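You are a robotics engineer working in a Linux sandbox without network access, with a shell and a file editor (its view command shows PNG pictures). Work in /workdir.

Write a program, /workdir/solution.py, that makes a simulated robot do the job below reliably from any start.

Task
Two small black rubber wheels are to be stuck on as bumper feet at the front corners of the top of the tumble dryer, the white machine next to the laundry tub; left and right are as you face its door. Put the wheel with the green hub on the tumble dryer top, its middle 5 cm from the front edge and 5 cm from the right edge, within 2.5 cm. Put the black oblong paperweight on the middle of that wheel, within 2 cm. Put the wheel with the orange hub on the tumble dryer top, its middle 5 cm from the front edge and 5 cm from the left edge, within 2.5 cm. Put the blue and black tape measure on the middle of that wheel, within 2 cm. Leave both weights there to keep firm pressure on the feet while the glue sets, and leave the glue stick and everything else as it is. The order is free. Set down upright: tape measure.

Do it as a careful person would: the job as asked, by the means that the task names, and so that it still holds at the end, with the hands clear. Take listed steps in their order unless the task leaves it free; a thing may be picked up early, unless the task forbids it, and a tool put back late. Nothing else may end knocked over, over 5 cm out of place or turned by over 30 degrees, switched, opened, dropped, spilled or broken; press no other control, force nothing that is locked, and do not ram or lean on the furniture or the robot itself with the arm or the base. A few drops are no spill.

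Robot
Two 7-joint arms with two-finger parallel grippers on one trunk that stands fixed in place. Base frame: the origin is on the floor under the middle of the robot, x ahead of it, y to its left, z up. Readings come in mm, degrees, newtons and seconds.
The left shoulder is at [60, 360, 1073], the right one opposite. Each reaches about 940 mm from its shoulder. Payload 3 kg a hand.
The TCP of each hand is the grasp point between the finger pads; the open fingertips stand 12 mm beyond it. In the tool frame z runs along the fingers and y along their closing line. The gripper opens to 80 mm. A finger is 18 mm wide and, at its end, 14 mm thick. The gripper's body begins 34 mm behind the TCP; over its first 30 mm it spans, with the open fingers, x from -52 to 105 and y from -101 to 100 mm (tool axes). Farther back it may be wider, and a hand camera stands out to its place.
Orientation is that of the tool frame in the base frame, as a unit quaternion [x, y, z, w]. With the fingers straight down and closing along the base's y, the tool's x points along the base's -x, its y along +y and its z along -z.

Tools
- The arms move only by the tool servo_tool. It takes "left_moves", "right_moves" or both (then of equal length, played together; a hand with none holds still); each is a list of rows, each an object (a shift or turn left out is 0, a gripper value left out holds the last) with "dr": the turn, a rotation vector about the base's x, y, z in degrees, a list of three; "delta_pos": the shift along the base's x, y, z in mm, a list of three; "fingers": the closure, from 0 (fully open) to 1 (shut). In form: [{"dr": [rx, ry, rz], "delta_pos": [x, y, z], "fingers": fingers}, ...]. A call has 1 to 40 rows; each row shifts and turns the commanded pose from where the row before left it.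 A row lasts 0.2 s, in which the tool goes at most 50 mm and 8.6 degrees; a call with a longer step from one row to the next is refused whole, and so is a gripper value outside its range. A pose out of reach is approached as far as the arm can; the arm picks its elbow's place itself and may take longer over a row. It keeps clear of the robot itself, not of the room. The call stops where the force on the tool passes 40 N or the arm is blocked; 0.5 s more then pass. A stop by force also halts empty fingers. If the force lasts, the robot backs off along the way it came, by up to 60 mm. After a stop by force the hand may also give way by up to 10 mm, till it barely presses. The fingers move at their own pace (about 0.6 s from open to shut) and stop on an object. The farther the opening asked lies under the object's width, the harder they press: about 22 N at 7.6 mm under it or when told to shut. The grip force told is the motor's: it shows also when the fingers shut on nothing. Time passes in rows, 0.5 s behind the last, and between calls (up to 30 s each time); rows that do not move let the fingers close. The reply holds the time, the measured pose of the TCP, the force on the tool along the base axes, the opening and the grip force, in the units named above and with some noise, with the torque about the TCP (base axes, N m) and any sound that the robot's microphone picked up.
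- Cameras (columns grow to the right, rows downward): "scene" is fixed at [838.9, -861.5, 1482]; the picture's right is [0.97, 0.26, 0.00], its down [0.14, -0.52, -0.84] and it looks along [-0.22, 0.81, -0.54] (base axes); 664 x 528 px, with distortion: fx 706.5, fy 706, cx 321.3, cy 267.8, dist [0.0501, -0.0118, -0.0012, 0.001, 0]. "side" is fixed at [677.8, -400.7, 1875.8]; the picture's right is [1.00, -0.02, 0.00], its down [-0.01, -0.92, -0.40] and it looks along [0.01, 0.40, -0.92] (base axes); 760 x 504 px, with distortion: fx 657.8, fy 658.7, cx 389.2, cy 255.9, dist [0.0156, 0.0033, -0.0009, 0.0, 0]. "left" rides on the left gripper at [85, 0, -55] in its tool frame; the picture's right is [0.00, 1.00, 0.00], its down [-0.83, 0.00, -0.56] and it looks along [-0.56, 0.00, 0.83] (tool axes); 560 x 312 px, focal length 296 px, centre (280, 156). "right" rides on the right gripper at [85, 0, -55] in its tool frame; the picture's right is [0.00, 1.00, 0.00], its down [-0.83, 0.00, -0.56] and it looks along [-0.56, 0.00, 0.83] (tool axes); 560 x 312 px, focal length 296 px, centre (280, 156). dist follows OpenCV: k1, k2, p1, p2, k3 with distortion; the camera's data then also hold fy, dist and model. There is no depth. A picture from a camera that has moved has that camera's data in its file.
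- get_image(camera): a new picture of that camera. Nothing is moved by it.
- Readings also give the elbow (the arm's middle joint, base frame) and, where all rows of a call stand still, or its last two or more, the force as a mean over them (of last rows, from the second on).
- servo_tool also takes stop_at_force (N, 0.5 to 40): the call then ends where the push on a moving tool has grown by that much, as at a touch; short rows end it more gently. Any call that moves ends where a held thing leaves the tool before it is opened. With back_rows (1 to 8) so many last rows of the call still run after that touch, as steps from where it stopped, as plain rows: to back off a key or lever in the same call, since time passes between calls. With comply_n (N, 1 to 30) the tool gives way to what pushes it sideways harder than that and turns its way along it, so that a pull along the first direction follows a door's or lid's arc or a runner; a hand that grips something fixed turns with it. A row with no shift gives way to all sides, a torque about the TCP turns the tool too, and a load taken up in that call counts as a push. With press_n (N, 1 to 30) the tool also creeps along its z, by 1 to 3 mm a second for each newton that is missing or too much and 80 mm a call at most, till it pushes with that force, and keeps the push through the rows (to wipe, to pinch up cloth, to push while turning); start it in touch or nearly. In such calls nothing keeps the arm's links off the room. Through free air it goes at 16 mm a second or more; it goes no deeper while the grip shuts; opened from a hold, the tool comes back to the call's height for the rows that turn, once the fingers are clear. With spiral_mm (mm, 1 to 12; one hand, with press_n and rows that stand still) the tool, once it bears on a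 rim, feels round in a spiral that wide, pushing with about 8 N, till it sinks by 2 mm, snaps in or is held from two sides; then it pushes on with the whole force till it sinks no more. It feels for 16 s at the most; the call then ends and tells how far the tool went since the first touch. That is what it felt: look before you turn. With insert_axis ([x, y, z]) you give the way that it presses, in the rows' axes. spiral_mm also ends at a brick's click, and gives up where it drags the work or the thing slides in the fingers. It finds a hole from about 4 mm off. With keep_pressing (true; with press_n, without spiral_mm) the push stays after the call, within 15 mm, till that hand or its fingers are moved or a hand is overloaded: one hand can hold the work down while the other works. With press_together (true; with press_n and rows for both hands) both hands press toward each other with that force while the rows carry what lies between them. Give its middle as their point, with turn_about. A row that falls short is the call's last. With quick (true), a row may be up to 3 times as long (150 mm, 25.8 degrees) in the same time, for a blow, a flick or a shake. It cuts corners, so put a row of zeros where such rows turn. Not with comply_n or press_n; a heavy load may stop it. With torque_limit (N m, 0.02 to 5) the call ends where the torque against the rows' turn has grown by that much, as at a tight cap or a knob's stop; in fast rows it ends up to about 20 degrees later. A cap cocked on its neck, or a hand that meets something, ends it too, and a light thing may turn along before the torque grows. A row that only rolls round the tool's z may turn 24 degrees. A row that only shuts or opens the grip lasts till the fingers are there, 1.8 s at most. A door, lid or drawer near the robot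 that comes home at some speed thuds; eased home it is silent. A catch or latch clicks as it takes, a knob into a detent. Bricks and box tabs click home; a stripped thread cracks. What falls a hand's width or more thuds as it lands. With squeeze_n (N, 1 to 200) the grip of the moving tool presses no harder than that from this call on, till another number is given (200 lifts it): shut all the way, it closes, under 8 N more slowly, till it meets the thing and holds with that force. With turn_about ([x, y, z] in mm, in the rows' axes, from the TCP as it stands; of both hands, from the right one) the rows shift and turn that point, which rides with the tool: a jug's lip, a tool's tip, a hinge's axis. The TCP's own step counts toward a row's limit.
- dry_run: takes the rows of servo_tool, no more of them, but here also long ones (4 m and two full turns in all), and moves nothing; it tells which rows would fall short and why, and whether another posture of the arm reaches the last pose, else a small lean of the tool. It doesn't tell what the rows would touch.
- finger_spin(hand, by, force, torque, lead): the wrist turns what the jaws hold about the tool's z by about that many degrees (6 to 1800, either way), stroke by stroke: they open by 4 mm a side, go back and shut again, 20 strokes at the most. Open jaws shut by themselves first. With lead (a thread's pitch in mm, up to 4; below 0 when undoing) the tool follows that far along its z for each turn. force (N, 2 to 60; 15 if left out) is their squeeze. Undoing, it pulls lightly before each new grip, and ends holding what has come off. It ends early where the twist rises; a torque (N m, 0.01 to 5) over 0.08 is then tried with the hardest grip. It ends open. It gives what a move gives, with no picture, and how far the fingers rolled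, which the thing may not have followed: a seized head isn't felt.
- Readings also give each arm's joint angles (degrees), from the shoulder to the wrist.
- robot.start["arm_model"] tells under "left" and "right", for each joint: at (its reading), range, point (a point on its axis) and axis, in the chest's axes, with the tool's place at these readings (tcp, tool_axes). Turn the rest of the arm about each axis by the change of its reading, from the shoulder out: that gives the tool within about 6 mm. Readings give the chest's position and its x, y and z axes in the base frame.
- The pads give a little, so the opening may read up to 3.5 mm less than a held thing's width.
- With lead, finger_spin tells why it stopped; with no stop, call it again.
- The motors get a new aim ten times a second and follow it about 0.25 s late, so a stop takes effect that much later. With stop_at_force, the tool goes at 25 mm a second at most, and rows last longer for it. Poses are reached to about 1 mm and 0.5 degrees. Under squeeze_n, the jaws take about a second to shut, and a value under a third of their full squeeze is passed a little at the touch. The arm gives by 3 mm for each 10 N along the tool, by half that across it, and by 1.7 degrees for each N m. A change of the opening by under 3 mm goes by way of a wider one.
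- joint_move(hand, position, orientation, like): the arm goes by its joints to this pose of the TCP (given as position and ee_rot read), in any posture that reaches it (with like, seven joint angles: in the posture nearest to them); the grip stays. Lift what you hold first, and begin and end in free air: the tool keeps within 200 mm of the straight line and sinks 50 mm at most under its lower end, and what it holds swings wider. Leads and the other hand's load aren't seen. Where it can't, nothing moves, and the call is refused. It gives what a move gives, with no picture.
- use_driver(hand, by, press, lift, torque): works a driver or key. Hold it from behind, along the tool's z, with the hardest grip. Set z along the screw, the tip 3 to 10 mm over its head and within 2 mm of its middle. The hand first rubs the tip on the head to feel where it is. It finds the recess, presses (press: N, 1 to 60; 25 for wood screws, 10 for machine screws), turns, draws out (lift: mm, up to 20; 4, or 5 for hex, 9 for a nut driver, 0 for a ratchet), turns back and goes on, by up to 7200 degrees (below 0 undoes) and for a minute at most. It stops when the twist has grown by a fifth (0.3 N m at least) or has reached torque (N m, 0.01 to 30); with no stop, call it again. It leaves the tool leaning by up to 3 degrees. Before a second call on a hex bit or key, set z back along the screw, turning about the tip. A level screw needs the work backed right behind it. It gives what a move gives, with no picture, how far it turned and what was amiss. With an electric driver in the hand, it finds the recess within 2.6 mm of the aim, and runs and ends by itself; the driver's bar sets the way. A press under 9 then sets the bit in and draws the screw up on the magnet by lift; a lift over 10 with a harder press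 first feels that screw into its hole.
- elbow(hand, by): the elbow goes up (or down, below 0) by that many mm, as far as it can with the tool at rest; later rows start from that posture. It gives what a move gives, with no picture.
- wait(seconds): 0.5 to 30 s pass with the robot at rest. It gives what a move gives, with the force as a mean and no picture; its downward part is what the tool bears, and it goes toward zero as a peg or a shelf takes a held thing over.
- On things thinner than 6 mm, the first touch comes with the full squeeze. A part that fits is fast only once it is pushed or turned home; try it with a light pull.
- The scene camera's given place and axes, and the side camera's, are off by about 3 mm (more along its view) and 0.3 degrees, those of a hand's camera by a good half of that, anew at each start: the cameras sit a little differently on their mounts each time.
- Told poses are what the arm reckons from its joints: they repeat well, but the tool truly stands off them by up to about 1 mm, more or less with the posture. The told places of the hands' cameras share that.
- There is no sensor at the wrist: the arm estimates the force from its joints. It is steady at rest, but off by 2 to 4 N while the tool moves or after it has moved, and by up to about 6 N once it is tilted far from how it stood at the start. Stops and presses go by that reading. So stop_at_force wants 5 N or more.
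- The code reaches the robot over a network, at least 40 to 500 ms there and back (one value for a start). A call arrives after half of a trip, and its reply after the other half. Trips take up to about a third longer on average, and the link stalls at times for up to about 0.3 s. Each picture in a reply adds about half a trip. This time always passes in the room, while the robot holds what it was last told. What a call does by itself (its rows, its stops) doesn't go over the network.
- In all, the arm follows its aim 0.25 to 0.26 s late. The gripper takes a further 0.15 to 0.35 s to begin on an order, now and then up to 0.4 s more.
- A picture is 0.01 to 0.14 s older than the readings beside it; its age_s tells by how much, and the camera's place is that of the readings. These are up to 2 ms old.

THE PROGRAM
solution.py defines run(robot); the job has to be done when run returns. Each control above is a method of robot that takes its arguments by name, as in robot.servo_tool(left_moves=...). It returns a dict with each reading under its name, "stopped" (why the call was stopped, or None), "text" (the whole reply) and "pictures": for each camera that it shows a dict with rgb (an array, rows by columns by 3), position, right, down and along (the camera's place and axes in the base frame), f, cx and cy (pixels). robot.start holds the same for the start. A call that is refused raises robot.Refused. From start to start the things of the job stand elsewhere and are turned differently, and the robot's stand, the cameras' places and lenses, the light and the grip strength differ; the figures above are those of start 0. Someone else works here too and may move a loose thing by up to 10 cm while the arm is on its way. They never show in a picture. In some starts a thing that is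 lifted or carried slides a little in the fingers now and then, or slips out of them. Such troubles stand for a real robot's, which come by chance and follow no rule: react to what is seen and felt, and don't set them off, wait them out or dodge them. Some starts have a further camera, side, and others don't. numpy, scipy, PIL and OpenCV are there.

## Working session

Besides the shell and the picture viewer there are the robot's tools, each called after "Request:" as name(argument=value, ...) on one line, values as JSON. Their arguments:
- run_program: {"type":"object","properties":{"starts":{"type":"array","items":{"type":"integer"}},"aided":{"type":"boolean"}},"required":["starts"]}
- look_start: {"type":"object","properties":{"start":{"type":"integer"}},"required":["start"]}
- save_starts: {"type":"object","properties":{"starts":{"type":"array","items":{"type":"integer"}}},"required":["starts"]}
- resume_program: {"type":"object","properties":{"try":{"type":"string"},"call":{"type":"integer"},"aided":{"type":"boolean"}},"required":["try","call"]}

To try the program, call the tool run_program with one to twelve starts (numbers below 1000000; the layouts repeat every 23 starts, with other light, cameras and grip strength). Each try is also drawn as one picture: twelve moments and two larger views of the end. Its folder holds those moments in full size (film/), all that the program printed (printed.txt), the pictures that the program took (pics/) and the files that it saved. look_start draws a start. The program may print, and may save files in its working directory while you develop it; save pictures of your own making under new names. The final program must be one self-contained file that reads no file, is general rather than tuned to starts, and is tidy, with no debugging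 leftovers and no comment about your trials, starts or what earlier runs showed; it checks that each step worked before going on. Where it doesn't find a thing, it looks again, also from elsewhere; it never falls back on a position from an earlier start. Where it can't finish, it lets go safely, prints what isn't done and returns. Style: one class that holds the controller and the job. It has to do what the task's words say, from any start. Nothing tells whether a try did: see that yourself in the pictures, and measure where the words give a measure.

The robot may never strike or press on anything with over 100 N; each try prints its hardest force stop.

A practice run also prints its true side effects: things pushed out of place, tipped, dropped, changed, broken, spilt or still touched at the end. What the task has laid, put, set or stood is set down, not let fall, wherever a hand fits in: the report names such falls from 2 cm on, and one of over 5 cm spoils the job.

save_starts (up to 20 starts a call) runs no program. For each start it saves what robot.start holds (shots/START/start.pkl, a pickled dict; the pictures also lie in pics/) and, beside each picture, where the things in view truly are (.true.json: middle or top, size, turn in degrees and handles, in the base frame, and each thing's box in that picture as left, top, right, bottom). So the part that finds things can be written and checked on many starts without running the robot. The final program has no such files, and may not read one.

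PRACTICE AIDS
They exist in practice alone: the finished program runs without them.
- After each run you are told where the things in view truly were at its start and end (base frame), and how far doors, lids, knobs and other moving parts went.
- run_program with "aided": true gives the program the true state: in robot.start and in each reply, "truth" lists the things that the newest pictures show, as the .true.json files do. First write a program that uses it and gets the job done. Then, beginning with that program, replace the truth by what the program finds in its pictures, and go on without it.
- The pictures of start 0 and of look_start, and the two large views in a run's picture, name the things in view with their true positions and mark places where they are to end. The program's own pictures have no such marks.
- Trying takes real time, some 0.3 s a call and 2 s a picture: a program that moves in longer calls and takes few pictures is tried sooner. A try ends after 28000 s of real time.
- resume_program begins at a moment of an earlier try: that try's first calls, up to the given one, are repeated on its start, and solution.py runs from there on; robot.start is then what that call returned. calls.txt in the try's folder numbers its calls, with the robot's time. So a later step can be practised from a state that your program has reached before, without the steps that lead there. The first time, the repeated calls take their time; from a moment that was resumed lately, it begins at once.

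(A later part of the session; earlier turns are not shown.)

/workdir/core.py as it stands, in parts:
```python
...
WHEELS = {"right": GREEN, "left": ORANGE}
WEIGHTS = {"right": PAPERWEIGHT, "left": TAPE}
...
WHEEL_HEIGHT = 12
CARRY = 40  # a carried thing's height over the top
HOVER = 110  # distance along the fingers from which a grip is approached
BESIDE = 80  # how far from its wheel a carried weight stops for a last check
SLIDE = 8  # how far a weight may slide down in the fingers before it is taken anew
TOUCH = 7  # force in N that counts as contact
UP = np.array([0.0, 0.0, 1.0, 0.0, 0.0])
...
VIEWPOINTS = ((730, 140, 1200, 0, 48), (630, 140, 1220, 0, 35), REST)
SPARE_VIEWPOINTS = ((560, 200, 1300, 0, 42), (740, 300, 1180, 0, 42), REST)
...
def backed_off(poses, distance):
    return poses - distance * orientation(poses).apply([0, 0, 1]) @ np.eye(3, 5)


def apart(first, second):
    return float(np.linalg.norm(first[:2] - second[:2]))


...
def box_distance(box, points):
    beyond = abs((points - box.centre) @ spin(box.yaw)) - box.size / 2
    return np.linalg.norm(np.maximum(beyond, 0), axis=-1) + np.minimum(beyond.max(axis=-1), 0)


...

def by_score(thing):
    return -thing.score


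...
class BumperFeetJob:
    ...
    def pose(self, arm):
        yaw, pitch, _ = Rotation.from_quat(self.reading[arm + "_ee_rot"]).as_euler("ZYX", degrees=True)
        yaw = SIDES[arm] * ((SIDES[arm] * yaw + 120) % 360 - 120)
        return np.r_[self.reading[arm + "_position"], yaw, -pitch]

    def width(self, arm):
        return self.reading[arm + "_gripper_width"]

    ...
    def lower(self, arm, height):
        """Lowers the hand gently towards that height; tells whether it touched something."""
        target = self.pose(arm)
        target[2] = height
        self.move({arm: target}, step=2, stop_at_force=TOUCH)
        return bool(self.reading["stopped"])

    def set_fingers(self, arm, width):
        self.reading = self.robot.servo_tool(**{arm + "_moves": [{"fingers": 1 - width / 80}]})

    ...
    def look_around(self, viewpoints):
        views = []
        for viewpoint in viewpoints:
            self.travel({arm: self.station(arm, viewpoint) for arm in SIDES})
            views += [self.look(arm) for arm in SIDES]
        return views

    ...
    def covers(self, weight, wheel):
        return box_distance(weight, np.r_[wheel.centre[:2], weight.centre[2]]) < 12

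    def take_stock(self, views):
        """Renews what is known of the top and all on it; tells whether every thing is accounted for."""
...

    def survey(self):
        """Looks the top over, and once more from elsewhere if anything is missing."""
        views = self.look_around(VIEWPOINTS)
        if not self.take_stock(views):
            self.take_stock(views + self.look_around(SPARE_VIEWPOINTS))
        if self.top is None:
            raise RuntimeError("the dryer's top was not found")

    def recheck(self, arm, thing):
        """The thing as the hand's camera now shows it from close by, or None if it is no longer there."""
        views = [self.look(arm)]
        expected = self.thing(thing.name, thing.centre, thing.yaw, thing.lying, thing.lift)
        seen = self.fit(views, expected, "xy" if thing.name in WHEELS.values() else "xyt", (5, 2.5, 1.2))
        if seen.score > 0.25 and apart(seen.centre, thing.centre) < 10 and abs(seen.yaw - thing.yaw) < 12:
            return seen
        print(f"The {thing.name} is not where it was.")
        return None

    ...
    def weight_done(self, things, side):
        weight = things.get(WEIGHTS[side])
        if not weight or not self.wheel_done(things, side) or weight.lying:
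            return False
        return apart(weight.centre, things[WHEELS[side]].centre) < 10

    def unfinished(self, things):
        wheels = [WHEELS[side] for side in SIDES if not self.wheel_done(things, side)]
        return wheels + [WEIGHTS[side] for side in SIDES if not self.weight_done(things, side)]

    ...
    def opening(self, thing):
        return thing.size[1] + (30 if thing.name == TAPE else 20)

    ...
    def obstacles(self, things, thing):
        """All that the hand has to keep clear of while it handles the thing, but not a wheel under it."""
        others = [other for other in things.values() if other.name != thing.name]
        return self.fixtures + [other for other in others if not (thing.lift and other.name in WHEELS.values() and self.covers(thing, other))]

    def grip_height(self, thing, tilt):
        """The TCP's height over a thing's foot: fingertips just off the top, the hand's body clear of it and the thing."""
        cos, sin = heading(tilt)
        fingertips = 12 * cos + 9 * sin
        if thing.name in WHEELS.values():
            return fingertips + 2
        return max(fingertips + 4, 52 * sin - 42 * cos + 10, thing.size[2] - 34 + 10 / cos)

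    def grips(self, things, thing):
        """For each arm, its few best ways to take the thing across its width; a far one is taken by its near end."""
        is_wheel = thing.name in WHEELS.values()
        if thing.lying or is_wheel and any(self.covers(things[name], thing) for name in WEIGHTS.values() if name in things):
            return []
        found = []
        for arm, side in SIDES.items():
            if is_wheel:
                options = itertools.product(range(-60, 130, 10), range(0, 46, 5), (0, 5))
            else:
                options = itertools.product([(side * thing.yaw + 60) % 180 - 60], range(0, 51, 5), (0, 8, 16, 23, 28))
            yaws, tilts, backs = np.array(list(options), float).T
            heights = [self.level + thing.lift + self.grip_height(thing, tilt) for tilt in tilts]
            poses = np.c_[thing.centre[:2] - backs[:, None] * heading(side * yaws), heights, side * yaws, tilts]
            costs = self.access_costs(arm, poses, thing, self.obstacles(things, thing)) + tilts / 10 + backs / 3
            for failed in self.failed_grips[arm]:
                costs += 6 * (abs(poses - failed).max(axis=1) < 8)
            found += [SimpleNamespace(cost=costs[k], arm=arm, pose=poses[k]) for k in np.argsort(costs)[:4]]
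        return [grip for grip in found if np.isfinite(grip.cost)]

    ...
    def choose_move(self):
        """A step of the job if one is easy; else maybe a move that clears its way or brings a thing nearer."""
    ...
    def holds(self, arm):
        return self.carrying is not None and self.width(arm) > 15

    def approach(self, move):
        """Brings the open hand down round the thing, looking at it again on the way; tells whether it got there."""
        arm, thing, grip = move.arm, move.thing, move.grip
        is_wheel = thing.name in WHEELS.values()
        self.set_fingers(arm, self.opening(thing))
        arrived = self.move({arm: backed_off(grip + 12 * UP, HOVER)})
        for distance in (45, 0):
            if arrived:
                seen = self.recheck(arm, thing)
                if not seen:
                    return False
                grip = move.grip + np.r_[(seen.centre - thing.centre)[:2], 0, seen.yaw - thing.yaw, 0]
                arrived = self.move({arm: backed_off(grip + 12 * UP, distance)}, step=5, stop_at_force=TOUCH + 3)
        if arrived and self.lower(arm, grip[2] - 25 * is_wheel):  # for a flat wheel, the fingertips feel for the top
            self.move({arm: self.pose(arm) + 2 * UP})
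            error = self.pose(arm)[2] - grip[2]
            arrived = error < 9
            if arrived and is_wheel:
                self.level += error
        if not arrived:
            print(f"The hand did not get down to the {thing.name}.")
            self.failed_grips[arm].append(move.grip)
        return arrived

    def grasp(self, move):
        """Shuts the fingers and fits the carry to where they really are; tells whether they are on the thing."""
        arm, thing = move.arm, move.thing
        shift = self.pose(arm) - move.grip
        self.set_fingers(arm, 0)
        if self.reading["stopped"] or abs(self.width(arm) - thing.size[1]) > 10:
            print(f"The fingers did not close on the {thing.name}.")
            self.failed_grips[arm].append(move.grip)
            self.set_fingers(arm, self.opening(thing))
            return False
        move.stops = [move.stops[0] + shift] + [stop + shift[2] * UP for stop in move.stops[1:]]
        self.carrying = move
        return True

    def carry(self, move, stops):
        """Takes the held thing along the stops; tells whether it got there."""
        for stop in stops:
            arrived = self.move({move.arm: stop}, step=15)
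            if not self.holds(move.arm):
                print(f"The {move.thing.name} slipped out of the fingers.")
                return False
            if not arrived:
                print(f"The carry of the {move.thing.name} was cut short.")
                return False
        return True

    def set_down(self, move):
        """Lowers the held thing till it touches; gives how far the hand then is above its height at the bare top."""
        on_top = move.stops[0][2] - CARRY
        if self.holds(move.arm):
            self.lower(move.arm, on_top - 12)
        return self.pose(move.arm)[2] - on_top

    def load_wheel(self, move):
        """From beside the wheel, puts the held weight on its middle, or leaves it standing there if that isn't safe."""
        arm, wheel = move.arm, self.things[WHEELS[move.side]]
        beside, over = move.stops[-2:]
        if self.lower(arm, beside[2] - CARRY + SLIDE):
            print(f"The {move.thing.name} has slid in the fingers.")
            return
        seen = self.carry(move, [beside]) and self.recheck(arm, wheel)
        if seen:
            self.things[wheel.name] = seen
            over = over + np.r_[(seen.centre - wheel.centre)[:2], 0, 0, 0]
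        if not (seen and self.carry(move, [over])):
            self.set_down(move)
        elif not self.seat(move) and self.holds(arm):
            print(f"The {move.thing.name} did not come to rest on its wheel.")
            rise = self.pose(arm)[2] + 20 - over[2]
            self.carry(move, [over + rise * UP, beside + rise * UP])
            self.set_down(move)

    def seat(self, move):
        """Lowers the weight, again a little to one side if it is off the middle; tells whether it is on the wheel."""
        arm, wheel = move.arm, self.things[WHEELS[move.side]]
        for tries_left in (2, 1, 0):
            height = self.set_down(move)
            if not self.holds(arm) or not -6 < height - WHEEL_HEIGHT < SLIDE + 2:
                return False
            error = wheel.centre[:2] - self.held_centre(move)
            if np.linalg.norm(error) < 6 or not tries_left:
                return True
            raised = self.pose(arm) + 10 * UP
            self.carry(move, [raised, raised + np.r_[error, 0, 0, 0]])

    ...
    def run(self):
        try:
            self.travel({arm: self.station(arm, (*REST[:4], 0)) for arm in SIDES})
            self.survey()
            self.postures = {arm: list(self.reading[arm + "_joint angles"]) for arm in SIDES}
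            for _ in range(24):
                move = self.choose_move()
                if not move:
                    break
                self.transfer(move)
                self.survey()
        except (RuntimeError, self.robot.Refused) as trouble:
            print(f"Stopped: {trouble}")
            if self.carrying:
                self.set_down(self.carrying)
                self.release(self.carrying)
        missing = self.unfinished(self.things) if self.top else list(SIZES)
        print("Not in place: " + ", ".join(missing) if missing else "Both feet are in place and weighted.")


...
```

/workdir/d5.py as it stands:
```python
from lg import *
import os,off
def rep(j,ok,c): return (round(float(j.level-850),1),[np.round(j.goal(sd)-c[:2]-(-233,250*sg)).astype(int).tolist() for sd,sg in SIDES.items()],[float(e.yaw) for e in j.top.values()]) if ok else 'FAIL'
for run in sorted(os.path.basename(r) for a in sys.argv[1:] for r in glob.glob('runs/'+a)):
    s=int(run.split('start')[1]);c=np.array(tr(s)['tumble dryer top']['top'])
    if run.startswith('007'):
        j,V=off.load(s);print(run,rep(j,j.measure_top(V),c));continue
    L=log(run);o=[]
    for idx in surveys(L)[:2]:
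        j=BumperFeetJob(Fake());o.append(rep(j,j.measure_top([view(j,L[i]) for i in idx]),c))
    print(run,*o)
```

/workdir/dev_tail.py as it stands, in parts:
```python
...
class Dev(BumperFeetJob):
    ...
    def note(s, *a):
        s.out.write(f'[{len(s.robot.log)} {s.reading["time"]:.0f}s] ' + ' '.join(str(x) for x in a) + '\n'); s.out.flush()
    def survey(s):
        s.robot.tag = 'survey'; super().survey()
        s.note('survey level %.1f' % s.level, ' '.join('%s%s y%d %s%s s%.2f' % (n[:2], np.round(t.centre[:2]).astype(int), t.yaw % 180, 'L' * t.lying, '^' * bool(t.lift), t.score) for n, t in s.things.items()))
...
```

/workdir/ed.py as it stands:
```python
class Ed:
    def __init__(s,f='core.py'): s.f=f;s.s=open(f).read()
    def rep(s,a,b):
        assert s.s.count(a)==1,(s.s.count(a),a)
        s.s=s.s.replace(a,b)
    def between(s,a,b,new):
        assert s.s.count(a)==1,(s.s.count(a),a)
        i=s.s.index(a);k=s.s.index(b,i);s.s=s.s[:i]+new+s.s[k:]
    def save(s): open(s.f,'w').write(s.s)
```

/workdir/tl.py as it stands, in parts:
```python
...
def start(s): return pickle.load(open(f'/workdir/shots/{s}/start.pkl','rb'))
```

```bash
cd /workdir && cat > e1.py <<'E'
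from ed import Ed
e=Ed()
e.between("    def approach(self, move):","    def carry(self",'''    def approach(self, move):
        """Brings the open hand down round the thing, looking at it again on the way; tells whether it got there."""
        arm, thing = move.arm, move.thing
        self.set_fingers(arm, self.opening(thing))
        arrived = self.move({arm: backed_off(move.grip + 12 * UP, HOVER)})
        for distance in (45, 0):
            if not arrived:
                break
            seen = self.recheck(arm, thing)
            if not seen:
                return False
            grip = move.grip + np.r_[(seen.centre - thing.centre)[:2], 0, seen.yaw - thing.yaw, 0]
            arrived = self.move({arm: backed_off(grip + 12 * UP, distance)}, step=5, stop_at_force=TOUCH + 3)
        if not arrived:
            print(f"The hand did not get down to the {thing.name}.")
            self.failed_grips[arm].append(move.grip)
        elif self.lower(arm, move.grip[2] - 25 * is_wheel(thing)):  # beside a wheel the fingertips feel for the top
            self.move({arm: self.pose(arm) + 2 * UP})
        return arrived

    def grasp(self, move):
        """Shuts the fingers and fits the carry to where they really are; tells whether they are on the thing."""
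        arm, thing = move.arm, move.thing
        shift = self.pose(arm) - move.grip
        self.set_fingers(arm, 0)
        if self.reading["stopped"] or abs(self.width(arm) - thing.size[1]) > 10:
            print(f"The fingers did not close on the {thing.name}.")
            self.failed_grips[arm].append(move.grip)
            self.set_fingers(arm, self.opening(thing))
            return False
        if is_wheel(thing):
            self.level += shift[2]
        move.stops = [move.stops[0] + shift] + [stop + shift[2] * UP for stop in move.stops[1:]]
        self.carrying = move
        return True

''')
e.between("    def load_wheel(self, move):","    def seat(",'''    def load_wheel(self, move):
        """From beside the wheel, puts the held weight on its middle; if in doubt, leaves it standing beside it."""
        arm, wheel = move.arm, self.things[WHEELS[move.side]]
        beside, over = (stop - (CARRY - SKIM) * UP for stop in move.stops[-2:])
        if self.lower(arm, beside[2] - SKIM + SLIDE):
            print(f"The {move.thing.name} has slid in the fingers.")
            return
        seen = self.carry(move, [beside]) and self.recheck(arm, wheel)
        if seen:
            self.things[wheel.name] = seen
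            over[:2] += (seen.centre - wheel.centre)[:2]
        if not (seen and self.carry(move, [over])):
            self.set_down(move)
        elif not self.seat(move) and self.holds(arm):
            print(f"The {move.thing.name} did not come to rest on its wheel.")
            rise = (self.pose(arm)[2] + 16 - over[2]) * UP
            self.carry(move, [over + rise, beside + rise])
            self.set_down(move)

''')
e.rep("not -6 < height - WHEEL_HEIGHT < SLIDE + 2:","not -6 < height - WHEEL_HEIGHT < SLIDE + 1:")
e.rep('''HOVER = 110''','''SKIM = 25  # a weight's height over the top on the last stretch to its wheel
HOVER = 110''')
e.rep('''def by_score(thing):''','''def is_wheel(thing):
    return thing.name in WHEELS.values()


def by_score(thing):''')
e.rep('''"xy" if thing.name in WHEELS.values() else "xyt"''','''"xy" if is_wheel(thing) else "xyt"''')
e.rep('''thing.lift and other.name in WHEELS.values() and self.covers(thing, other)''','''is_wheel(other) and self.covers(thing, other)''')
e.rep('''        if thing.name in WHEELS.values():
            return fingertips + 2''','''        if is_wheel(thing):
            return fingertips + 2''')
e.rep('''        is_wheel = thing.name in WHEELS.values()
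        if thing.lying or is_wheel and any(self.covers(things[name], thing) for name in WEIGHTS.values() if name in things):
''','''        if thing.lying or any(self.covers(other, thing) for other in things.values()):
''')
e.rep("            if is_wheel:\n                options","            if is_wheel(thing):\n                options")
e.rep('''        return box_distance(weight, np.r_[wheel.centre[:2], weight.centre[2]]) < 12
''','''        """Whether the one is a weight that rests on the other, a wheel."""
        over = box_distance(weight, np.r_[wheel.centre[:2], weight.centre[2]]) < 12
        return over and is_wheel(wheel) and not is_wheel(weight)
''')
e.rep("if not (is_wheel(other) and self.covers(thing, other))]","if not self.covers(thing, other)]")
e.rep("things[WHEELS[side]].centre) < 10","things[WHEELS[side]].centre) < 12")
e.between("    def survey(self):","    def recheck(",'''    def survey(self, thorough=False):
        """Looks the top over, and once more from elsewhere if anything is missing."""
        views = self.look_around(VIEWPOINTS)
        if thorough or not self.take_stock(views):
            self.take_stock(views + self.look_around(SPARE_VIEWPOINTS))
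        if self.top is None:
            raise RuntimeError("the dryer's top was not found")

''')
e.rep('''                move = self.choose_move()
                if not move:
''','''                move = self.choose_move()
                if not move and self.unfinished(self.things):
                    self.survey(thorough=True)
                    move = self.choose_move()
                if not move:
''')
e.save()
d=Ed('dev_tail.py')
d.rep("def survey(s):","def survey(s, **k):");d.rep("super().survey()","super().survey(**k)");d.save()
E
python3 e1.py; cat core.py dev_tail.py > solution.py; OMP_NUM_THREADS=1 python3 simplan.py 7; wc -l rnd1.txt; grep -v '\[\])' rnd1.txt; cat runs/009_start14/calls.txt | sed -n '98,108p'
```

```text
7
   orange  left  cost  2.7 [692  -3 -20   0] back 0 -> [720 160  20] t 2.4
   tape m  left  cost  4.3 [862 137   0  20] back 0 -> [720  80 -10] [720 160 -10] t 1.3
   paperw  right cost  6.4 [ 738 -278    0    5] back 0 -> [ 830 -200    0] t 14.7
   green   right cost  1.5 [ 702 -130   10    0] back 0 -> [ 720 -340  -10] t 1.0
   paperw  right cost  2.6 [ 830 -200    0    5] back 0 -> [ 720 -260    0] [ 720 -340    0] t 0.3
    (5, [])
140 rnd1.txt
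98 189.1 s servo_tool
99 190.7 s servo_tool
100 192.1 s servo_tool
101 196.7 s servo_tool
102 197.0 s get_image
103 199.3 s servo_tool
104 201.9 s servo_tool
105 202.2 s get_image
106 203.9 s servo_tool
107 205.9 s servo_tool
108 207.6 s servo_tool
```

```bash
cd /workdir && cat > inject.py <<'E'

# ---- practice only: let each weight go once on the last stretch, to exercise the recovery
class Inject(Dev):
    def carry(s, m, stops):
        if not hasattr(s, 'rng'): s.rng = np.random.default_rng(int(abs(s.robot.start['left_position'][0] * 977 + s.robot.start['right_position'][1] * 131))); s.once = set()
        if m.side and len(stops) == 1 and 60 < apart(stops[0], s.pose(m.arm)) and apart(stops[0], m.stops[-1]) < 15 and m.thing.name not in s.once:
            s.once.add(m.thing.name); f = s.rng.uniform(.4, .95); p = s.pose(m.arm)
            s.move({m.arm: p + f * (stops[0] - p)}, step=15); s.note('INJECT drop', m.thing.name, 'at %.0f mm' % (80 - 80 * f))
            s.set_fingers(m.arm, m.thing.size[1] + 8); s.set_fingers(m.arm, 0)
        return super().carry(m, stops)
Dev = Inject
E
cat core.py dev_tail.py inject.py > solution.py
```

```text
(no output)
```

Request:
run_program(starts=[46,47,48,49,60,63,65,66], aided=true)

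```text
start 46: the program ran to its end; ended at 461 s after 265 calls; force stops 0; side effects: none; picture: runs/012_start46/film.png
truly, at the start (base frame, mm): toy wheel middle [735.0, -86.0, 856.0], turned -21.0 degrees; tumble dryer top top [903.0, -40.0, 850.0], turned -90.0 degrees; paperweight middle [915.0, -253.0, 864.0], turned -180.0 degrees; toy wheel middle [712.0, 25.0, 856.0], turned 114.0 degrees; tape measure middle [779.0, 103.0, 883.0], turned 180.0 degrees; tumble dryer start button middle [612.0, -295.0, 760.0], slid to -0.0 (shut 0.0, open 2.0); tumble dryer power button middle [612.0, -190.0, 760.0], slid to -0.0 (shut 0.0, open 2.0); tumble dryer water tank middle [686.0, 149.0, 768.0], slid to 0.0 (shut 0.0, open 200.0); tumble dryer program dial middle [604.0, -35.0, 776.0], turned to -0.0 degrees (shut 0.0, open 315.0)
truly, at the end (base frame, mm): toy wheel middle [667.0, -277.0, 856.0], turned -31.0 degrees; tumble dryer top top [903.0, -40.0, 850.0], turned -90.0 degrees; paperweight middle [670.0, -275.0, 876.0], turned -180.0 degrees; toy wheel middle [667.0, 209.0, 856.0], turned 104.0 degrees; tape measure middle [668.0, 205.0, 895.0], turned 171.0 degrees
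truly, parts that move: tumble dryer start button slides from 0 (shut) to 2 (open) mm: -0 at the start, -0 to -0 on the way, -0 at the end; tumble dryer power button slides from 0 (shut) to 2 (open) mm: -0 at the start, -0 to -0 on the way, -0 at the end; tumble dryer water tank slides from 0 (shut) to 200 (open) mm: 0 at the start, 0 to 0 on the way, 0 at the end; tumble dryer program dial turns from 0 (shut) to 315 (open) degrees: -0 at the start, -0 to -0 on the way, -0 at the end; top left pocket finds cabinet drawer slides from 0 (shut) to 125 (open) mm: 0 at the start, 0 to 0 on the way, 0 at the end; second left pocket finds cabinet drawer slides from 0 (shut) to 125 (open) mm: 0 at the start, 0 to 0 on the way, 0 at the end; top second pocket finds cabinet drawer slides from 0 (shut) to 125 (open) mm: 0 at the start, 0 to 0 on the way, 0 at the end; second second pocket finds cabinet drawer slides from 0 (shut) to 125 (open) mm: 0 at the start, 0 to 0 on the way, 0 at the end
The green wheel slipped out of the fingers.
The green wheel slipped out of the fingers.
The orange wheel slipped out of the fingers.
The tape measure did not come to rest on its wheel.
The paperweight did not come to rest on its wheel.
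Both feet are in place and weighted.

start 47: the program ran to its end; ended at 342 s after 196 calls; force stops 0; side effects: none; picture: runs/012_start47/film.png
truly, at the start (base frame, mm): toy wheel middle [636.0, -82.0, 856.0], turned 109.0 degrees; tumble dryer top top [903.0, 10.0, 850.0], turned -90.0 degrees; paperweight middle [830.0, -164.0, 864.0], turned -180.0 degrees; toy wheel middle [646.0, 88.0, 856.0], turned -145.0 degrees; tape measure middle [905.0, 264.0, 883.0], turned 180.0 degrees; tumble dryer power button middle [612.0, -140.0, 760.0], slid to -0.0 (shut 0.0, open 2.0); tumble dryer start button middle [612.0, -245.0, 760.0], slid to -0.0 (shut 0.0, open 2.0); tumble dryer program dial middle [604.0, 15.0, 776.0], turned to -0.0 degrees (shut 0.0, open 315.0); tumble dryer water tank middle [686.0, 198.0, 768.0], slid to 0.0 (shut 0.0, open 200.0)
truly, at the end (base frame, mm): toy wheel middle [659.0, -238.0, 856.0], turned 90.0 degrees; tumble dryer top top [903.0, 10.0, 850.0], turned -90.0 degrees; paperweight middle [655.0, -238.0, 876.0], turned 180.0 degrees; toy wheel middle [670.0, 262.0, 856.0], turned -134.0 degrees; tape measure middle [663.0, 267.0, 895.0], turned -180.0 degrees; tumble dryer start button middle [612.0, -245.0, 760.0], slid to -0.0 (shut 0.0, open 2.0)
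truly, parts that move: tumble dryer power button slides from 0 (shut) to 2 (open) mm: -0 at the start, -0 to -0 on the way, -0 at the end; tumble dryer start button slides from 0 (shut) to 2 (open) mm: -0 at the start, -0 to -0 on the way, -0 at the end; tumble dryer program dial turns from 0 (shut) to 315 (open) degrees: -0 at the start, -0 to -0 on the way, -0 at the end; tumble dryer water tank slides from 0 (shut) to 200 (open) mm: 0 at the start, 0 to 0 on the way, 0 at the end; top left pocket finds cabinet drawer slides from 0 (shut) to 125 (open) mm: 0 at the start, 0 to 0 on the way, 0 at the end; top second pocket finds cabinet drawer slides from 0 (shut) to 125 (open) mm: 0 at the start, 0 to 0 on the way, 0 at the end; second left pocket finds cabinet drawer slides from 0 (shut) to 125 (open) mm: 0 at the start, 0 to 0 on the way, 0 at the end; second second pocket finds cabinet drawer slides from 0 (shut) to 125 (open) mm: 0 at the start, 0 to 0 on the way, 0 at the end
The paperweight did not come to rest on its wheel.
The tape measure did not come to rest on its wheel.
Both feet are in place and weighted.

start 48: the program ran to its end; ended at 373 s after 216 calls; force stops 0; side effects: none; picture: runs/012_start48/film.png
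truly, at the start (base frame, mm): toy wheel middle [786.0, -28.0, 856.0], turned 105.0 degrees; tumble dryer top top [903.0, 10.0, 850.0], turned -90.0 degrees; paperweight middle [794.0, -261.0, 864.0], turned -180.0 degrees; toy wheel middle [787.0, 107.0, 856.0], turned 60.0 degrees; tape measure middle [840.0, 165.0, 883.0], turned 180.0 degrees; tumble dryer start button middle [612.0, -245.0, 760.0], slid to -0.0 (shut 0.0, open 2.0); tumble dryer power button middle [612.0, -140.0, 760.0], slid to -0.0 (shut 0.0, open 2.0); tumble dryer program dial middle [604.0, 15.0, 776.0], turned to -0.0 degrees (shut 0.0, open 315.0); tumble dryer water tank middle [686.0, 198.0, 768.0], slid to 0.0 (shut 0.0, open 200.0)
truly, at the end (base frame, mm): toy wheel middle [667.0, -240.0, 856.0], turned 85.0 degrees; tumble dryer top top [903.0, 10.0, 850.0], turned -90.0 degrees; paperweight middle [667.0, -237.0, 876.0], turned 180.0 degrees; toy wheel middle [663.0, 256.0, 856.0], turned 80.0 degrees; tape measure middle [660.0, 257.0, 895.0], turned 180.0 degrees
truly, parts that move: tumble dryer start button slides from 0 (shut) to 2 (open) mm: -0 at the start, -0 to -0 on the way, -0 at the end; tumble dryer power button slides from 0 (shut) to 2 (open) mm: -0 at the start, -0 to -0 on the way, -0 at the end; tumble dryer program dial turns from 0 (shut) to 315 (open) degrees: -0 at the start, -0 to -0 on the way, -0 at the end; tumble dryer water tank slides from 0 (shut) to 200 (open) mm: 0 at the start, 0 to 0 on the way, 0 at the end; top left pocket finds cabinet drawer slides from 0 (shut) to 125 (open) mm: 0 at the start, 0 to 0 on the way, 0 at the end; top second pocket finds cabinet drawer slides from 0 (shut) to 125 (open) mm: 0 at the start, 0 to 0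 on the way, 0 at the end; second left pocket finds cabinet drawer slides from 0 (shut) to 125 (open) mm: 0 at the start, 0 to 0 on the way, 0 at the end; second second pocket finds cabinet drawer slides from 0 (shut) to 125 (open) mm: 0 at the start, 0 to 0 on the way, 0 at the end
The paperweight did not come to rest on its wheel.
The paperweight slipped out of the fingers.
The tape measure did not come to rest on its wheel.
Both feet are in place and weighted.

start 49: the program ran to its end; ended at 459 s after 283 calls; force stops 0; side effects: none; picture: runs/012_start49/film.png
truly, at the start (base frame, mm): toy wheel middle [703.0, -77.0, 856.0], turned 176.0 degrees; tumble dryer top top [953.0, -40.0, 850.0], turned -90.0 degrees; paperweight middle [784.0, -201.0, 864.0], turned -180.0 degrees; toy wheel middle [687.0, 40.0, 856.0], turned 90.0 degrees; tape measure middle [838.0, 151.0, 883.0], turned 180.0 degrees; tumble dryer start button middle [662.0, -295.0, 760.0], slid to -0.0 (shut 0.0, open 2.0); tumble dryer power button middle [662.0, -190.0, 760.0], slid to -0.0 (shut 0.0, open 2.0); tumble dryer water tank middle [736.0, 149.0, 768.0], slid to 0.0 (shut 0.0, open 200.0); tumble dryer program dial middle [654.0, -35.0, 776.0], turned to -0.0 degrees (shut 0.0, open 315.0); washing machine soap drawer middle [765.0, -494.0, 770.0], slid to 0.0 (shut 0.0, open 200.0)
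truly, at the end (base frame, mm): toy wheel middle [716.0, -284.0, 856.0], turned -85.0 degrees; tumble dryer top top [953.0, -40.0, 850.0], turned -90.0 degrees; paperweight middle [711.0, -284.0, 876.0], turned -180.0 degrees; toy wheel middle [708.0, 209.0, 856.0], turned 109.0 degrees; tape measure middle [711.0, 210.0, 895.0], turned 170.0 degrees
truly, parts that move: tumble dryer start button slides from 0 (shut) to 2 (open) mm: -0 at the start, -0 to -0 on the way, -0 at the end; tumble dryer power button slides from 0 (shut) to 2 (open) mm: -0 at the start, -0 to -0 on the way, -0 at the end; tumble dryer water tank slides from 0 (shut) to 200 (open) mm: 0 at the start, 0 to 0 on the way, 0 at the end; tumble dryer program dial turns from 0 (shut) to 315 (open) degrees: -0 at the start, -0 to -0 on the way, -0 at the end; washing machine soap drawer slides from 0 (shut) to 200 (open) mm: 0 at the start, 0 to 0 on the way, 0 at the end; top left pocket finds cabinet drawer slides from 0 (shut) to 125 (open) mm: 0 at the start, 0 to 0 on the way, 0 at the end; tumble dryer door turns from 0 (shut) to 130 (open) degrees: 0 at the start, 0 to 0 on the way, 0 at the end; washing machine program dial turns from 0 (shut) to 315 (open) degrees: -0 at the start, -0 to -0 on the way, -0 at the end
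The paperweight slipped out of the fingers.
The tape measure did not come to rest on its wheel.
Both feet are in place and weighted.

start 60: the program ran to its end; ended at 562 s after 310 calls; force stops 0; side effects: none; picture: runs/012_start60/film.png
truly, at the start (base frame, mm): toy wheel middle [734.0, -30.0, 856.0], turned 35.0 degrees; tumble dryer top top [853.0, 10.0, 850.0], turned -90.0 degrees; paperweight middle [748.0, -92.0, 864.0], turned -180.0 degrees; toy wheel middle [738.0, 69.0, 856.0], turned -63.0 degrees; tape measure middle [875.0, 56.0, 883.0], turned 180.0 degrees; tumble dryer water tank middle [636.0, 199.0, 768.0], slid to 0.0 (shut 0.0, open 200.0); tumble dryer start button middle [562.0, -245.0, 760.0], slid to -0.0 (shut 0.0, open 2.0); tumble dryer power button middle [562.0, -140.0, 760.0], slid to -0.0 (shut 0.0, open 2.0); tumble dryer program dial middle [554.0, 15.0, 776.0], turned to -0.0 degrees (shut 0.0, open 315.0)
truly, at the end (base frame, mm): toy wheel middle [618.0, -237.0, 856.0], turned -166.0 degrees; tumble dryer top top [853.0, 10.0, 850.0], turned -90.0 degrees; paperweight middle [617.0, -235.0, 876.0], turned -170.0 degrees; toy wheel middle [617.0, 261.0, 856.0], turned -46.0 degrees; tape measure middle [618.0, 260.0, 895.0], turned -180.0 degrees; top second pocket finds cabinet drawer middle [1035.0, -281.0, 1101.0], slid to 0.0 (shut 0.0, open 125.0); top third pocket finds cabinet drawer middle [1035.0, -378.0, 1101.0], slid to 0.0 (shut 0.0, open 125.0); top left pocket finds cabinet drawer middle [1035.0, -184.0, 1101.0], slid to 0.0 (shut 0.0, open 125.0); second second pocket finds cabinet drawer middle [1035.0, -281.0, 1028.0], slid to 0.0 (shut 0.0, open 125.0); second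 third pocket finds cabinet drawer middle [1035.0, -378.0, 1028.0], slid to 0.0 (shut 0.0, open 125.0); washing machine soap drawer middle [665.0, -444.0, 770.0], slid to 0.0 (shut 0.0, open 200.0)
truly, parts that move: tumble dryer water tank slides from 0 (shut) to 200 (open) mm: 0 at the start, 0 to 0 on the way, 0 at the end; tumble dryer start button slides from 0 (shut) to 2 (open) mm: -0 at the start, -0 to -0 on the way, -0 at the end; tumble dryer power button slides from 0 (shut) to 2 (open) mm: -0 at the start, -0 to -0 on the way, -0 at the end; tumble dryer program dial turns from 0 (shut) to 315 (open) degrees: -0 at the start, -0 to -0 on the way, -0 at the end; top third pocket finds cabinet drawer slides from 0 (shut) to 125 (open) mm: 0 at the start, 0 to 0 on the way, 0 at the end; top second pocket finds cabinet drawer slides from 0 (shut) to 125 (open) mm: 0 at the start, 0 to 0 on the way, 0 at the end; top left pocket finds cabinet drawer slides from 0 (shut) to 125 (open) mm: 0 at the start, 0 to 0 on the way, 0 at the end; second third pocket finds cabinet drawer slides from 0 (shut) to 125 (open) mm: 0 at the start, 0 to 0 on the way, 0 at the end
The orange wheel is not where it was.
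The paperweight slipped out of the fingers.
The tape measure did not come to rest on its wheel.
Both feet are in place and weighted.

start 63: the program ran to its end; ended at 391 s after 210 calls; force stops 0; side effects: none; picture: runs/012_start63/film.png
truly, at the start (base frame, mm): toy wheel middle [686.0, -119.0, 856.0], turned -140.0 degrees; tumble dryer top top [953.0, -40.0, 850.0], turned -90.0 degrees; paperweight middle [813.0, -250.0, 864.0], turned -180.0 degrees; toy wheel middle [690.0, 11.0, 856.0], turned -36.0 degrees; tape measure middle [793.0, 127.0, 883.0], turned 180.0 degrees; tumble dryer water tank middle [736.0, 149.0, 768.0], slid to 0.0 (shut 0.0, open 200.0); tumble dryer program dial middle [654.0, -35.0, 776.0], turned to -0.0 degrees (shut 0.0, open 315.0); tumble dryer power button middle [662.0, -190.0, 760.0], slid to -0.0 (shut 0.0, open 2.0); tumble dryer start button middle [662.0, -295.0, 760.0], slid to -0.0 (shut 0.0, open 2.0)
truly, at the end (base frame, mm): toy wheel middle [716.0, -285.0, 856.0], turned -159.0 degrees; tumble dryer top top [953.0, -40.0, 850.0], turned -90.0 degrees; paperweight middle [718.0, -282.0, 876.0], turned -180.0 degrees; toy wheel middle [717.0, 213.0, 856.0], turned -35.0 degrees; tape measure middle [717.0, 213.0, 895.0], turned 180.0 degrees
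truly, parts that move: tumble dryer water tank slides from 0 (shut) to 200 (open) mm: 0 at the start, 0 to 0 on the way, 0 at the end; tumble dryer program dial turns from 0 (shut) to 315 (open) degrees: -0 at the start, -0 to -0 on the way, -0 at the end; tumble dryer power button slides from 0 (shut) to 2 (open) mm: -0 at the start, -0 to -0 on the way, -0 at the end; tumble dryer start button slides from 0 (shut) to 2 (open) mm: -0 at the start, -0 to -0 on the way, -0 at the end; top left pocket finds cabinet drawer slides from 0 (shut) to 125 (open) mm: 0 at the start, 0 to 0 on the way, 0 at the end; washing machine soap drawer slides from 0 (shut) to 200 (open) mm: 0 at the start, 0 to 0 on the way, 0 at the end; tumble dryer door turns from 0 (shut) to 130 (open) degrees: 0 at the start, 0 to 0 on the way, 0 at the end; washing machine program dial turns from 0 (shut) to 315 (open) degrees: -0 at the start, -0 to -0 on the way, -0 at the end
The paperweight is not where it was.
The tape measure did not come to rest on its wheel.
The paperweight did not come to rest on its wheel.
Both feet are in place and weighted.

start 65: the program ran to its end; ended at 403 s after 218 calls; force stops 0; side effects: none; picture: runs/012_start65/film.png
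truly, at the start (base frame, mm): toy wheel middle [658.0, -60.0, 856.0], turned -16.0 degrees; tumble dryer top top [903.0, 10.0, 850.0], turned -90.0 degrees; paperweight middle [769.0, -212.0, 864.0], turned -180.0 degrees; toy wheel middle [672.0, 104.0, 856.0], turned -126.0 degrees; tape measure middle [850.0, 134.0, 883.0], turned 180.0 degrees; tumble dryer start button middle [612.0, -245.0, 760.0], slid to -0.0 (shut 0.0, open 2.0); tumble dryer water tank middle [686.0, 198.0, 768.0], slid to 0.0 (shut 0.0, open 200.0); tumble dryer power button middle [612.0, -140.0, 760.0], slid to -0.0 (shut 0.0, open 2.0); washing machine soap drawer middle [715.0, -444.0, 770.0], slid to 0.0 (shut 0.0, open 200.0); tumble dryer program dial middle [604.0, 15.0, 776.0], turned to -0.0 degrees (shut 0.0, open 315.0)
truly, at the end (base frame, mm): toy wheel middle [668.0, -237.0, 856.0], turned -56.0 degrees; tumble dryer top top [903.0, 10.0, 850.0], turned -90.0 degrees; paperweight middle [668.0, -231.0, 876.0], turned 180.0 degrees; toy wheel middle [667.0, 260.0, 856.0], turned -106.0 degrees; tape measure middle [668.0, 264.0, 895.0], turned 180.0 degrees; tumble dryer start button middle [612.0, -245.0, 760.0], slid to -0.0 (shut 0.0, open 2.0)
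truly, parts that move: tumble dryer start button slides from 0 (shut) to 2 (open) mm: -0 at the start, -0 to -0 on the way, -0 at the end; tumble dryer water tank slides from 0 (shut) to 200 (open) mm: 0 at the start, 0 to 0 on the way, 0 at the end; tumble dryer power button slides from 0 (shut) to 2 (open) mm: -0 at the start, -0 to -0 on the way, -0 at the end; washing machine soap drawer slides from 0 (shut) to 200 (open) mm: 0 at the start, 0 to 0 on the way, 0 at the end; tumble dryer program dial turns from 0 (shut) to 315 (open) degrees: -0 at the start, -0 to -0 on the way, -0 at the end; top left pocket finds cabinet drawer slides from 0 (shut) to 125 (open) mm: 0 at the start, 0 to 0 on the way, 0 at the end; top second pocket finds cabinet drawer slides from 0 (shut) to 125 (open) mm: 0 at the start, 0 to 0 on the way, 0 at the end; second left pocket finds cabinet drawer slides from 0 (shut) to 125 (open) mm: 0 at the start, 0 to 0 on the way, 0 at the end
The paperweight did not come to rest on its wheel.
The tape measure did not come to rest on its wheel.
Both feet are in place and weighted.

start 66: the program ran to its end; ended at 353 s after 235 calls; force stops 0; side effects: none; picture: runs/012_start66/film.png
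truly, at the start (base frame, mm): toy wheel middle [626.0, -122.0, 856.0], turned -108.0 degrees; tumble dryer top top [853.0, -40.0, 850.0], turned -90.0 degrees; paperweight middle [807.0, -224.0, 864.0], turned -180.0 degrees; toy wheel middle [626.0, 44.0, 856.0], turned 113.0 degrees; tape measure middle [863.0, 199.0, 883.0], turned 180.0 degrees; tumble dryer water tank middle [636.0, 149.0, 768.0], slid to 0.0 (shut 0.0, open 200.0); tumble dryer program dial middle [554.0, -35.0, 776.0], turned to -0.0 degrees (shut 0.0, open 315.0); glue stick middle [889.0, -40.0, 898.0], turned 90.0 degrees; top left pocket finds cabinet drawer middle [1035.0, -234.0, 1101.0], slid to 0.0 (shut 0.0, open 125.0); top second pocket finds cabinet drawer middle [1035.0, -331.0, 1101.0], slid to 0.0 (shut 0.0, open 125.0); second left pocket finds cabinet drawer middle [1035.0, -234.0, 1028.0], slid to 0.0 (shut 0.0, open 125.0); washing machine soap drawer middle [665.0, -494.0, 770.0], slid to 0.0 (shut 0.0, open 200.0); second second pocket finds cabinet drawer middle [1035.0, -331.0, 1028.0], slid to 0.0 (shut 0.0, open 125.0)
truly, at the end (base frame, mm): toy wheel middle [619.0, -287.0, 856.0], turned -117.0 degrees; tumble dryer top top [853.0, -40.0, 850.0], turned -90.0 degrees; paperweight middle [618.0, -288.0, 876.0], turned -180.0 degrees; toy wheel middle [616.0, 208.0, 856.0], turned 123.0 degrees; tape measure middle [614.0, 213.0, 895.0], turned 169.0 degrees; top second pocket finds cabinet drawer middle [1035.0, -331.0, 1101.0], slid to 0.0 (shut 0.0, open 125.0); top left pocket finds cabinet drawer middle [1035.0, -234.0, 1101.0], slid to 0.0 (shut 0.0, open 125.0); top third pocket finds cabinet drawer middle [1035.0, -428.0, 1101.0], slid to 0.0 (shut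 0.0, open 125.0); second second pocket finds cabinet drawer middle [1035.0, -331.0, 1028.0], slid to 0.0 (shut 0.0, open 125.0); second left pocket finds cabinet drawer middle [1035.0, -234.0, 1028.0], slid to 0.0 (shut 0.0, open 125.0)
truly, parts that move: tumble dryer water tank slides from 0 (shut) to 200 (open) mm: 0 at the start, 0 to 0 on the way, 0 at the end; tumble dryer program dial turns from 0 (shut) to 315 (open) degrees: -0 at the start, -0 to -0 on the way, -0 at the end; top left pocket finds cabinet drawer slides from 0 (shut) to 125 (open) mm: 0 at the start, 0 to 0 on the way, 0 at the end; top second pocket finds cabinet drawer slides from 0 (shut) to 125 (open) mm: 0 at the start, 0 to 0 on the way, 0 at the end; second left pocket finds cabinet drawer slides from 0 (shut) to 125 (open) mm: 0 at the start, 0 to 0 on the way, 0 at the end; washing machine soap drawer slides from 0 (shut) to 200 (open) mm: 0 at the start, 0 to 0 on the way, 0 at the end; second second pocket finds cabinet drawer slides from 0 (shut) to 125 (open) mm: 0 at the start, 0 to 0 on the way, 0 at the end; top third pocket finds cabinet drawer slides from 0 (shut) to 125 (open) mm: 0 at the start, 0 to 0 on the way, 0 at the end
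The fingers did not close on the green wheel.
The green wheel slipped out of the fingers.
The paperweight slipped out of the fingers.
The paperweight did not come to rest on its wheel.
The paperweight slipped out of the fingers.
The tape measure did not come to rest on its wheel.
Both feet are in place and weighted.
```

```bash
cd /workdir && for s in 46 47 49; do grep -E "MOVE|PRINT|survey|INJ|touched|held" runs/012_start$s/dev.txt | sed -e 's/ q \[.*//' -e 's/ y0 / /g' | cut -c1-135 | tail -n 22; echo; done; grep -h "recheck.*wheel" runs/012*/dev.txt | awk -F, '{print $NF}' | tr -d ' )' | sort | head -8 | cut -c1-70;  wc -l rnd1.txt; grep -v '\[\])' rnd1.txt; OMP_NUM_THREADS=1 python3 d5.py '010*' '011*' '012*' | cut -d')' -f1 | sed 's/, \[1.*//'
```

```text
[127 228s]   touched h 25.5 [667.  204.7 918.6  -9.8   4.9] [-1.2, -0.8, -0.6] 31.8
[127 228s] PRINT The tape measure did not come to rest on its wheel.
[130 234s]   touched h 25.5 [668.5 126.4 918.6 -10.2   5. ] [1.2, -2.2, -3.9] 31.8
[144 250s] survey level 850.5 gr[ 671 -275]  s0.67 or[671 236]  s0.64 pa[ 915 -250] y179  s0.59 ta[667 125] y170  s0.53
[144 250s] MOVE orange wheel left cost 11.1 [671 236 864  50   0] -> [[667, 208, 80]]
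[156 281s]   touched h 0.1 [666.8 208.2 864.6  80.2   0.2] [1.8, 0.2, 0.8] 34.8
[170 298s] survey level 850.5 gr[ 671 -275]  s0.67 or[667 208]  s0.64 pa[ 915 -250] y179  s0.60 ta[667 125] y169  s0.52
[170 298s] MOVE tape measure left cost 0.9 [667 125 894 -10   0] -> [[667, 128, -10], [667, 208, -10]]
[185 329s]   touched h 12.2 [667.1 205.4 906.1  -9.8  -0.3] [1.5, -0.4, -1.1] 31.8
[186 329s]   held at 0.0
[200 346s] survey level 850.5 gr[ 671 -275]  s0.66 or[666 206]  s0.65 pa[ 915 -250] y179  s0.58 ta[667 203] y170 ^ s0.44
[200 346s] MOVE paperweight right cost 11.2 [ 915 -250  869   -1   35] -> [[671, -195, -50], [671, -275, -50]]
[214 379s] INJECT drop paperweight at 12 mm
[218 385s]   touched h 25.5 [ 670.6 -276.5  894.9  -49.8   35. ] [-0.4, 0.8, 1.7] 34.8
[218 385s] PRINT The paperweight did not come to rest on its wheel.
[221 392s]   touched h 13.8 [ 671.5 -195.3  883.2  -50.2   34.9] [-0.7, 0.3, 1.0] 34.8
[235 412s] survey level 850.5 gr[ 669 -277]  s0.67 or[666 206]  s0.65 pa[ 672 -193] y130  s0.58 ta[668 203] y171 ^ s0.44
[235 412s] MOVE paperweight right cost 2.6 [ 672 -193  866  -49    0] -> [[669, -197, 0], [669, -277, 0]]
[250 444s]   touched h 12.0 [ 670.4 -275.   879.     0.     0.1] [-1.0, 0.5, 1.2] 34.8
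[251 444s]   held at 2.0
[265 460s] survey level 850.5 gr[ 670 -275]  s0.66 or[666 206]  s0.65 pa[ 671 -274] ^ s0.55 ta[668 203] y170 ^ s0.44
[265 460s] PRINT Both feet are in place and weighted.

[76 144s] INJECT drop paperweight at 13 mm
[80 150s]   touched h 25.5 [ 660.7 -240.   893.7    0.1    9.8] [-0.1, 1.4, 2.0] 34.7
[80 150s] PRINT The paperweight did not come to rest on its wheel.
[83 158s]   touched h 13.4 [ 659.7 -158.9  881.6   -0.5   10.2] [0.7, -0.8, 1.2] 34.7
[97 176s] survey level 850.8 gr[ 659 -239]  s0.60 or[667 261]  s0.61 pa[ 660 -159] y179  s0.56 ta[904 264] y179  s0.47
[97 176s] MOVE paperweight right cost 2.7 [ 660 -159  867    0    0] -> [[659, -159, 0], [659, -239, 0]]
[112 207s]   touched h 12.5 [ 661.4 -238.   879.1    0.     0.3] [-0.3, 0.1, 0.9] 35.0
[113 207s]   held at -2.0
[127 224s] survey level 850.8 gr[ 661 -239]  s0.78 or[667 261]  s0.60 pa[ 656 -239] y178 ^ s0.38 ta[905 264] y179  s0.48
[127 224s] MOVE tape measure left cost 7.2 [905 264 894   0  20] -> [[667, 181, 0], [667, 261, 0]]
[141 256s] INJECT drop tape measure at 31 mm
[145 262s]   touched h 26.0 [665.5 263.5 920.8  -0.1  19.8] [0.3, 0.1, 2.0] 31.9
[145 262s] PRINT The tape measure did not come to rest on its wheel.
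[148 269s]   touched h 13.8 [668.  180.2 908.6   0.2  20.1] [-0.2, 0.7, -3.8] 31.9
[162 285s] survey level 850.8 gr[ 661 -239]  s0.78 or[667 263]  s0.55 pa[ 656 -239] y179 ^ s0.39 ta[671 181] y1  s0.48
[162 285s] MOVE tape measure left cost 1.1 [671 181 894   1   0] -> [[667, 183, 0], [667, 263, 0]]
[177 318s]   touched h 12.4 [665.7 266.1 906.2   0.2   0.2] [0.1, 0.8, -1.4] 31.9
[178 318s]   held at 7.0
[181 323s]   touched h 12.2 [658.5 265.6 906.    0.2   0.1] [-0.8, 0.3, -1.2] 31.9
[182 323s]   held at 7.0
[196 341s] survey level 850.8 gr[ 661 -239]  s0.78 or[665 266]  s0.68 pa[ 656 -239] y179 ^ s0.38 ta[660 266] y179 ^ s0.38
[196 341s] PRINT Both feet are in place and weighted.

[110 184s] PRINT The tape measure did not come to rest on its wheel.
[113 191s]   touched h 13.9 [710.1 128.2 907.5 -10.   14.9] [0.9, -1.6, -0.3] 31.9
[127 205s] survey level 850.2 gr[ 714 -282]  s0.59 or[709 209]  s0.48 pa[ 713 -237]  s0.48 ta[711 128] y170  s0.51
[127 205s] MOVE tape measure left cost 0.9 [711 128 893  -9   0] -> [[709, 129, -10], [709, 209, -10]]
[142 234s]   touched h 11.7 [709.6 209.  905.2 -10.   -0. ] [2.4, -0.8, -1.8] 31.9
[143 234s]   held at 3.0
[157 246s] survey level 850.2 gr[ 714 -282]  s0.60 or[709 209]  s0.68 pa[ 713 -236]  s0.49 ta[712 209] y170 ^ s0.52
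[175 265s] survey level 850.2 gr[ 714 -282]  s0.57 or[709 209]  s0.68 pa[ 713 -236]  s0.49 ta[712 209] y170 ^ s0.53
[175 265s] MOVE green wheel right cost 94.2 [ 714 -282  865  -90    5] -> [[825, -262, -45], [825, -152, 0]]
[188 301s]   touched h 0.0 [ 825.2 -152.   864.8   -0.3    5.2] [0.5, 1.0, 1.5] 34.3
[202 316s] survey level 850.1 gr[ 825 -150]  s0.51 or[709 209]  s0.68 pa[ 713 -236]  s0.48 ta[712 209] y170 ^ s0.51
[202 316s] MOVE paperweight right cost 7.6 [ 713 -236  866    0    0] -> [[745, -42, 10]]
[213 353s]   touched h 0.3 [744.9 -42.3 866.5   9.9   0.1] [-0.2, -0.9, 1.8] 34.8
[227 369s] survey level 850.1 gr[ 825 -150]  s0.51 or[709 209]  s0.68 pa[746 -37] y9  s0.40 ta[712 209] y170 ^ s0.51
[227 369s] MOVE green wheel right cost 3.1 [ 825 -150  865  -10   10] -> [[715, -284, 0]]
[239 398s]   touched h 0.1 [ 715.1 -284.1  865.6   -0.4   10. ] [0.3, -0.7, 1.1] 34.3
[253 414s] survey level 850.1 gr[ 716 -281]  s0.61 or[709 209]  s0.68 pa[746 -37] y9  s0.40 ta[712 209] y170 ^ s0.52
[253 414s] MOVE paperweight right cost 2.2 [746 -37 866  10   0] -> [[716, -201, 0], [716, -281, 0]]
[268 445s]   touched h 12.2 [ 715.  -284.2  878.6    0.1   -0. ] [1.3, 0.8, 2.8] 34.8
[269 445s]   held at -1.0
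[283 459s] survey level 850.1 gr[ 715 -284]  s0.72 or[709 209]  s0.68 pa[ 711 -281] ^ s0.50 ta[712 209] y170 ^ s0.52
[283 459s] PRINT Both feet are in place and weighted.

0.54
0.55
0.56
0.57
0.57
0.59
0.62
0.62
230 rnd1.txt
190 6 orange wheel [908, 3] (3, ['orange wheel', 'tape measure']) 4
222 15 orange wheel [866, -45] (2, ['orange wheel', 'green wheel', 'tape measure', 'paperweight']) 35
010_start14 (3.8, [[-6, -4], [2, 2]]
010_start18 (2.6, [[-3, -3], [-3, 5]]
010_start27 (3.1, [[-3, 0], [-3, 2]]
010_start29 (7.4, [[-3, -1], [-3, 7]]
010_start34 (-3.4, [[-3, 6], [-3, 2]]
010_start37 (9.0, [[-1, -4], [-1, 4]]
010_start38 (0.4, [[-5, 0], [-5, 4]]
010_start4 (-0.9, [[-3, 3], [-3, 3]]
011_start24 (2.4, [[-5, 0], [-5, 4]]
011_start25 (6.6, [[-3, -2]
011_start26 (1.3, [[-5, 1], [-5, 5]]
011_start28 (0.8, [[-2, 0], [-2, 4]]
011_start30 (0.1, [[-6, -1], [-6, 3]]
011_start31 (1.5, [[-1, 1], [-1, 5]]
011_start33 (0.0, [[-2, 0], [2, 0]]
011_start37 (9.4, [[1, -3], [-4, 5]]
011_start39 (-1.7, [[-5, -2], [-5, 2]]
011_start40 (2.5, [[-6, -3], [-6, 1]]
011_start43 (2.7, [[-1, 0], [-1, 4]]
011_start44 (-2.1, [[-4, 1], [-4, 3]]
012_start46 (-1.0, [[-3, -2], [-3, 4]]
012_start47 (4.4, [[-5, -1], [-5, 3]]
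012_start48 (2.4, [[-5, -4], [-1, -1]]
012_start49 (8.4, [[-5, -2], [-5, 6]]
012_start60 (2.7, [[-5, -2], [-1, 2]]
012_start63 (0.4, [[-4, 2], [-4, 6]]
012_start65 (1.2, [[-3, 2], [-3, 6]]
012_start66 (5.0, [[-6, -1], [-1, 3]]
```

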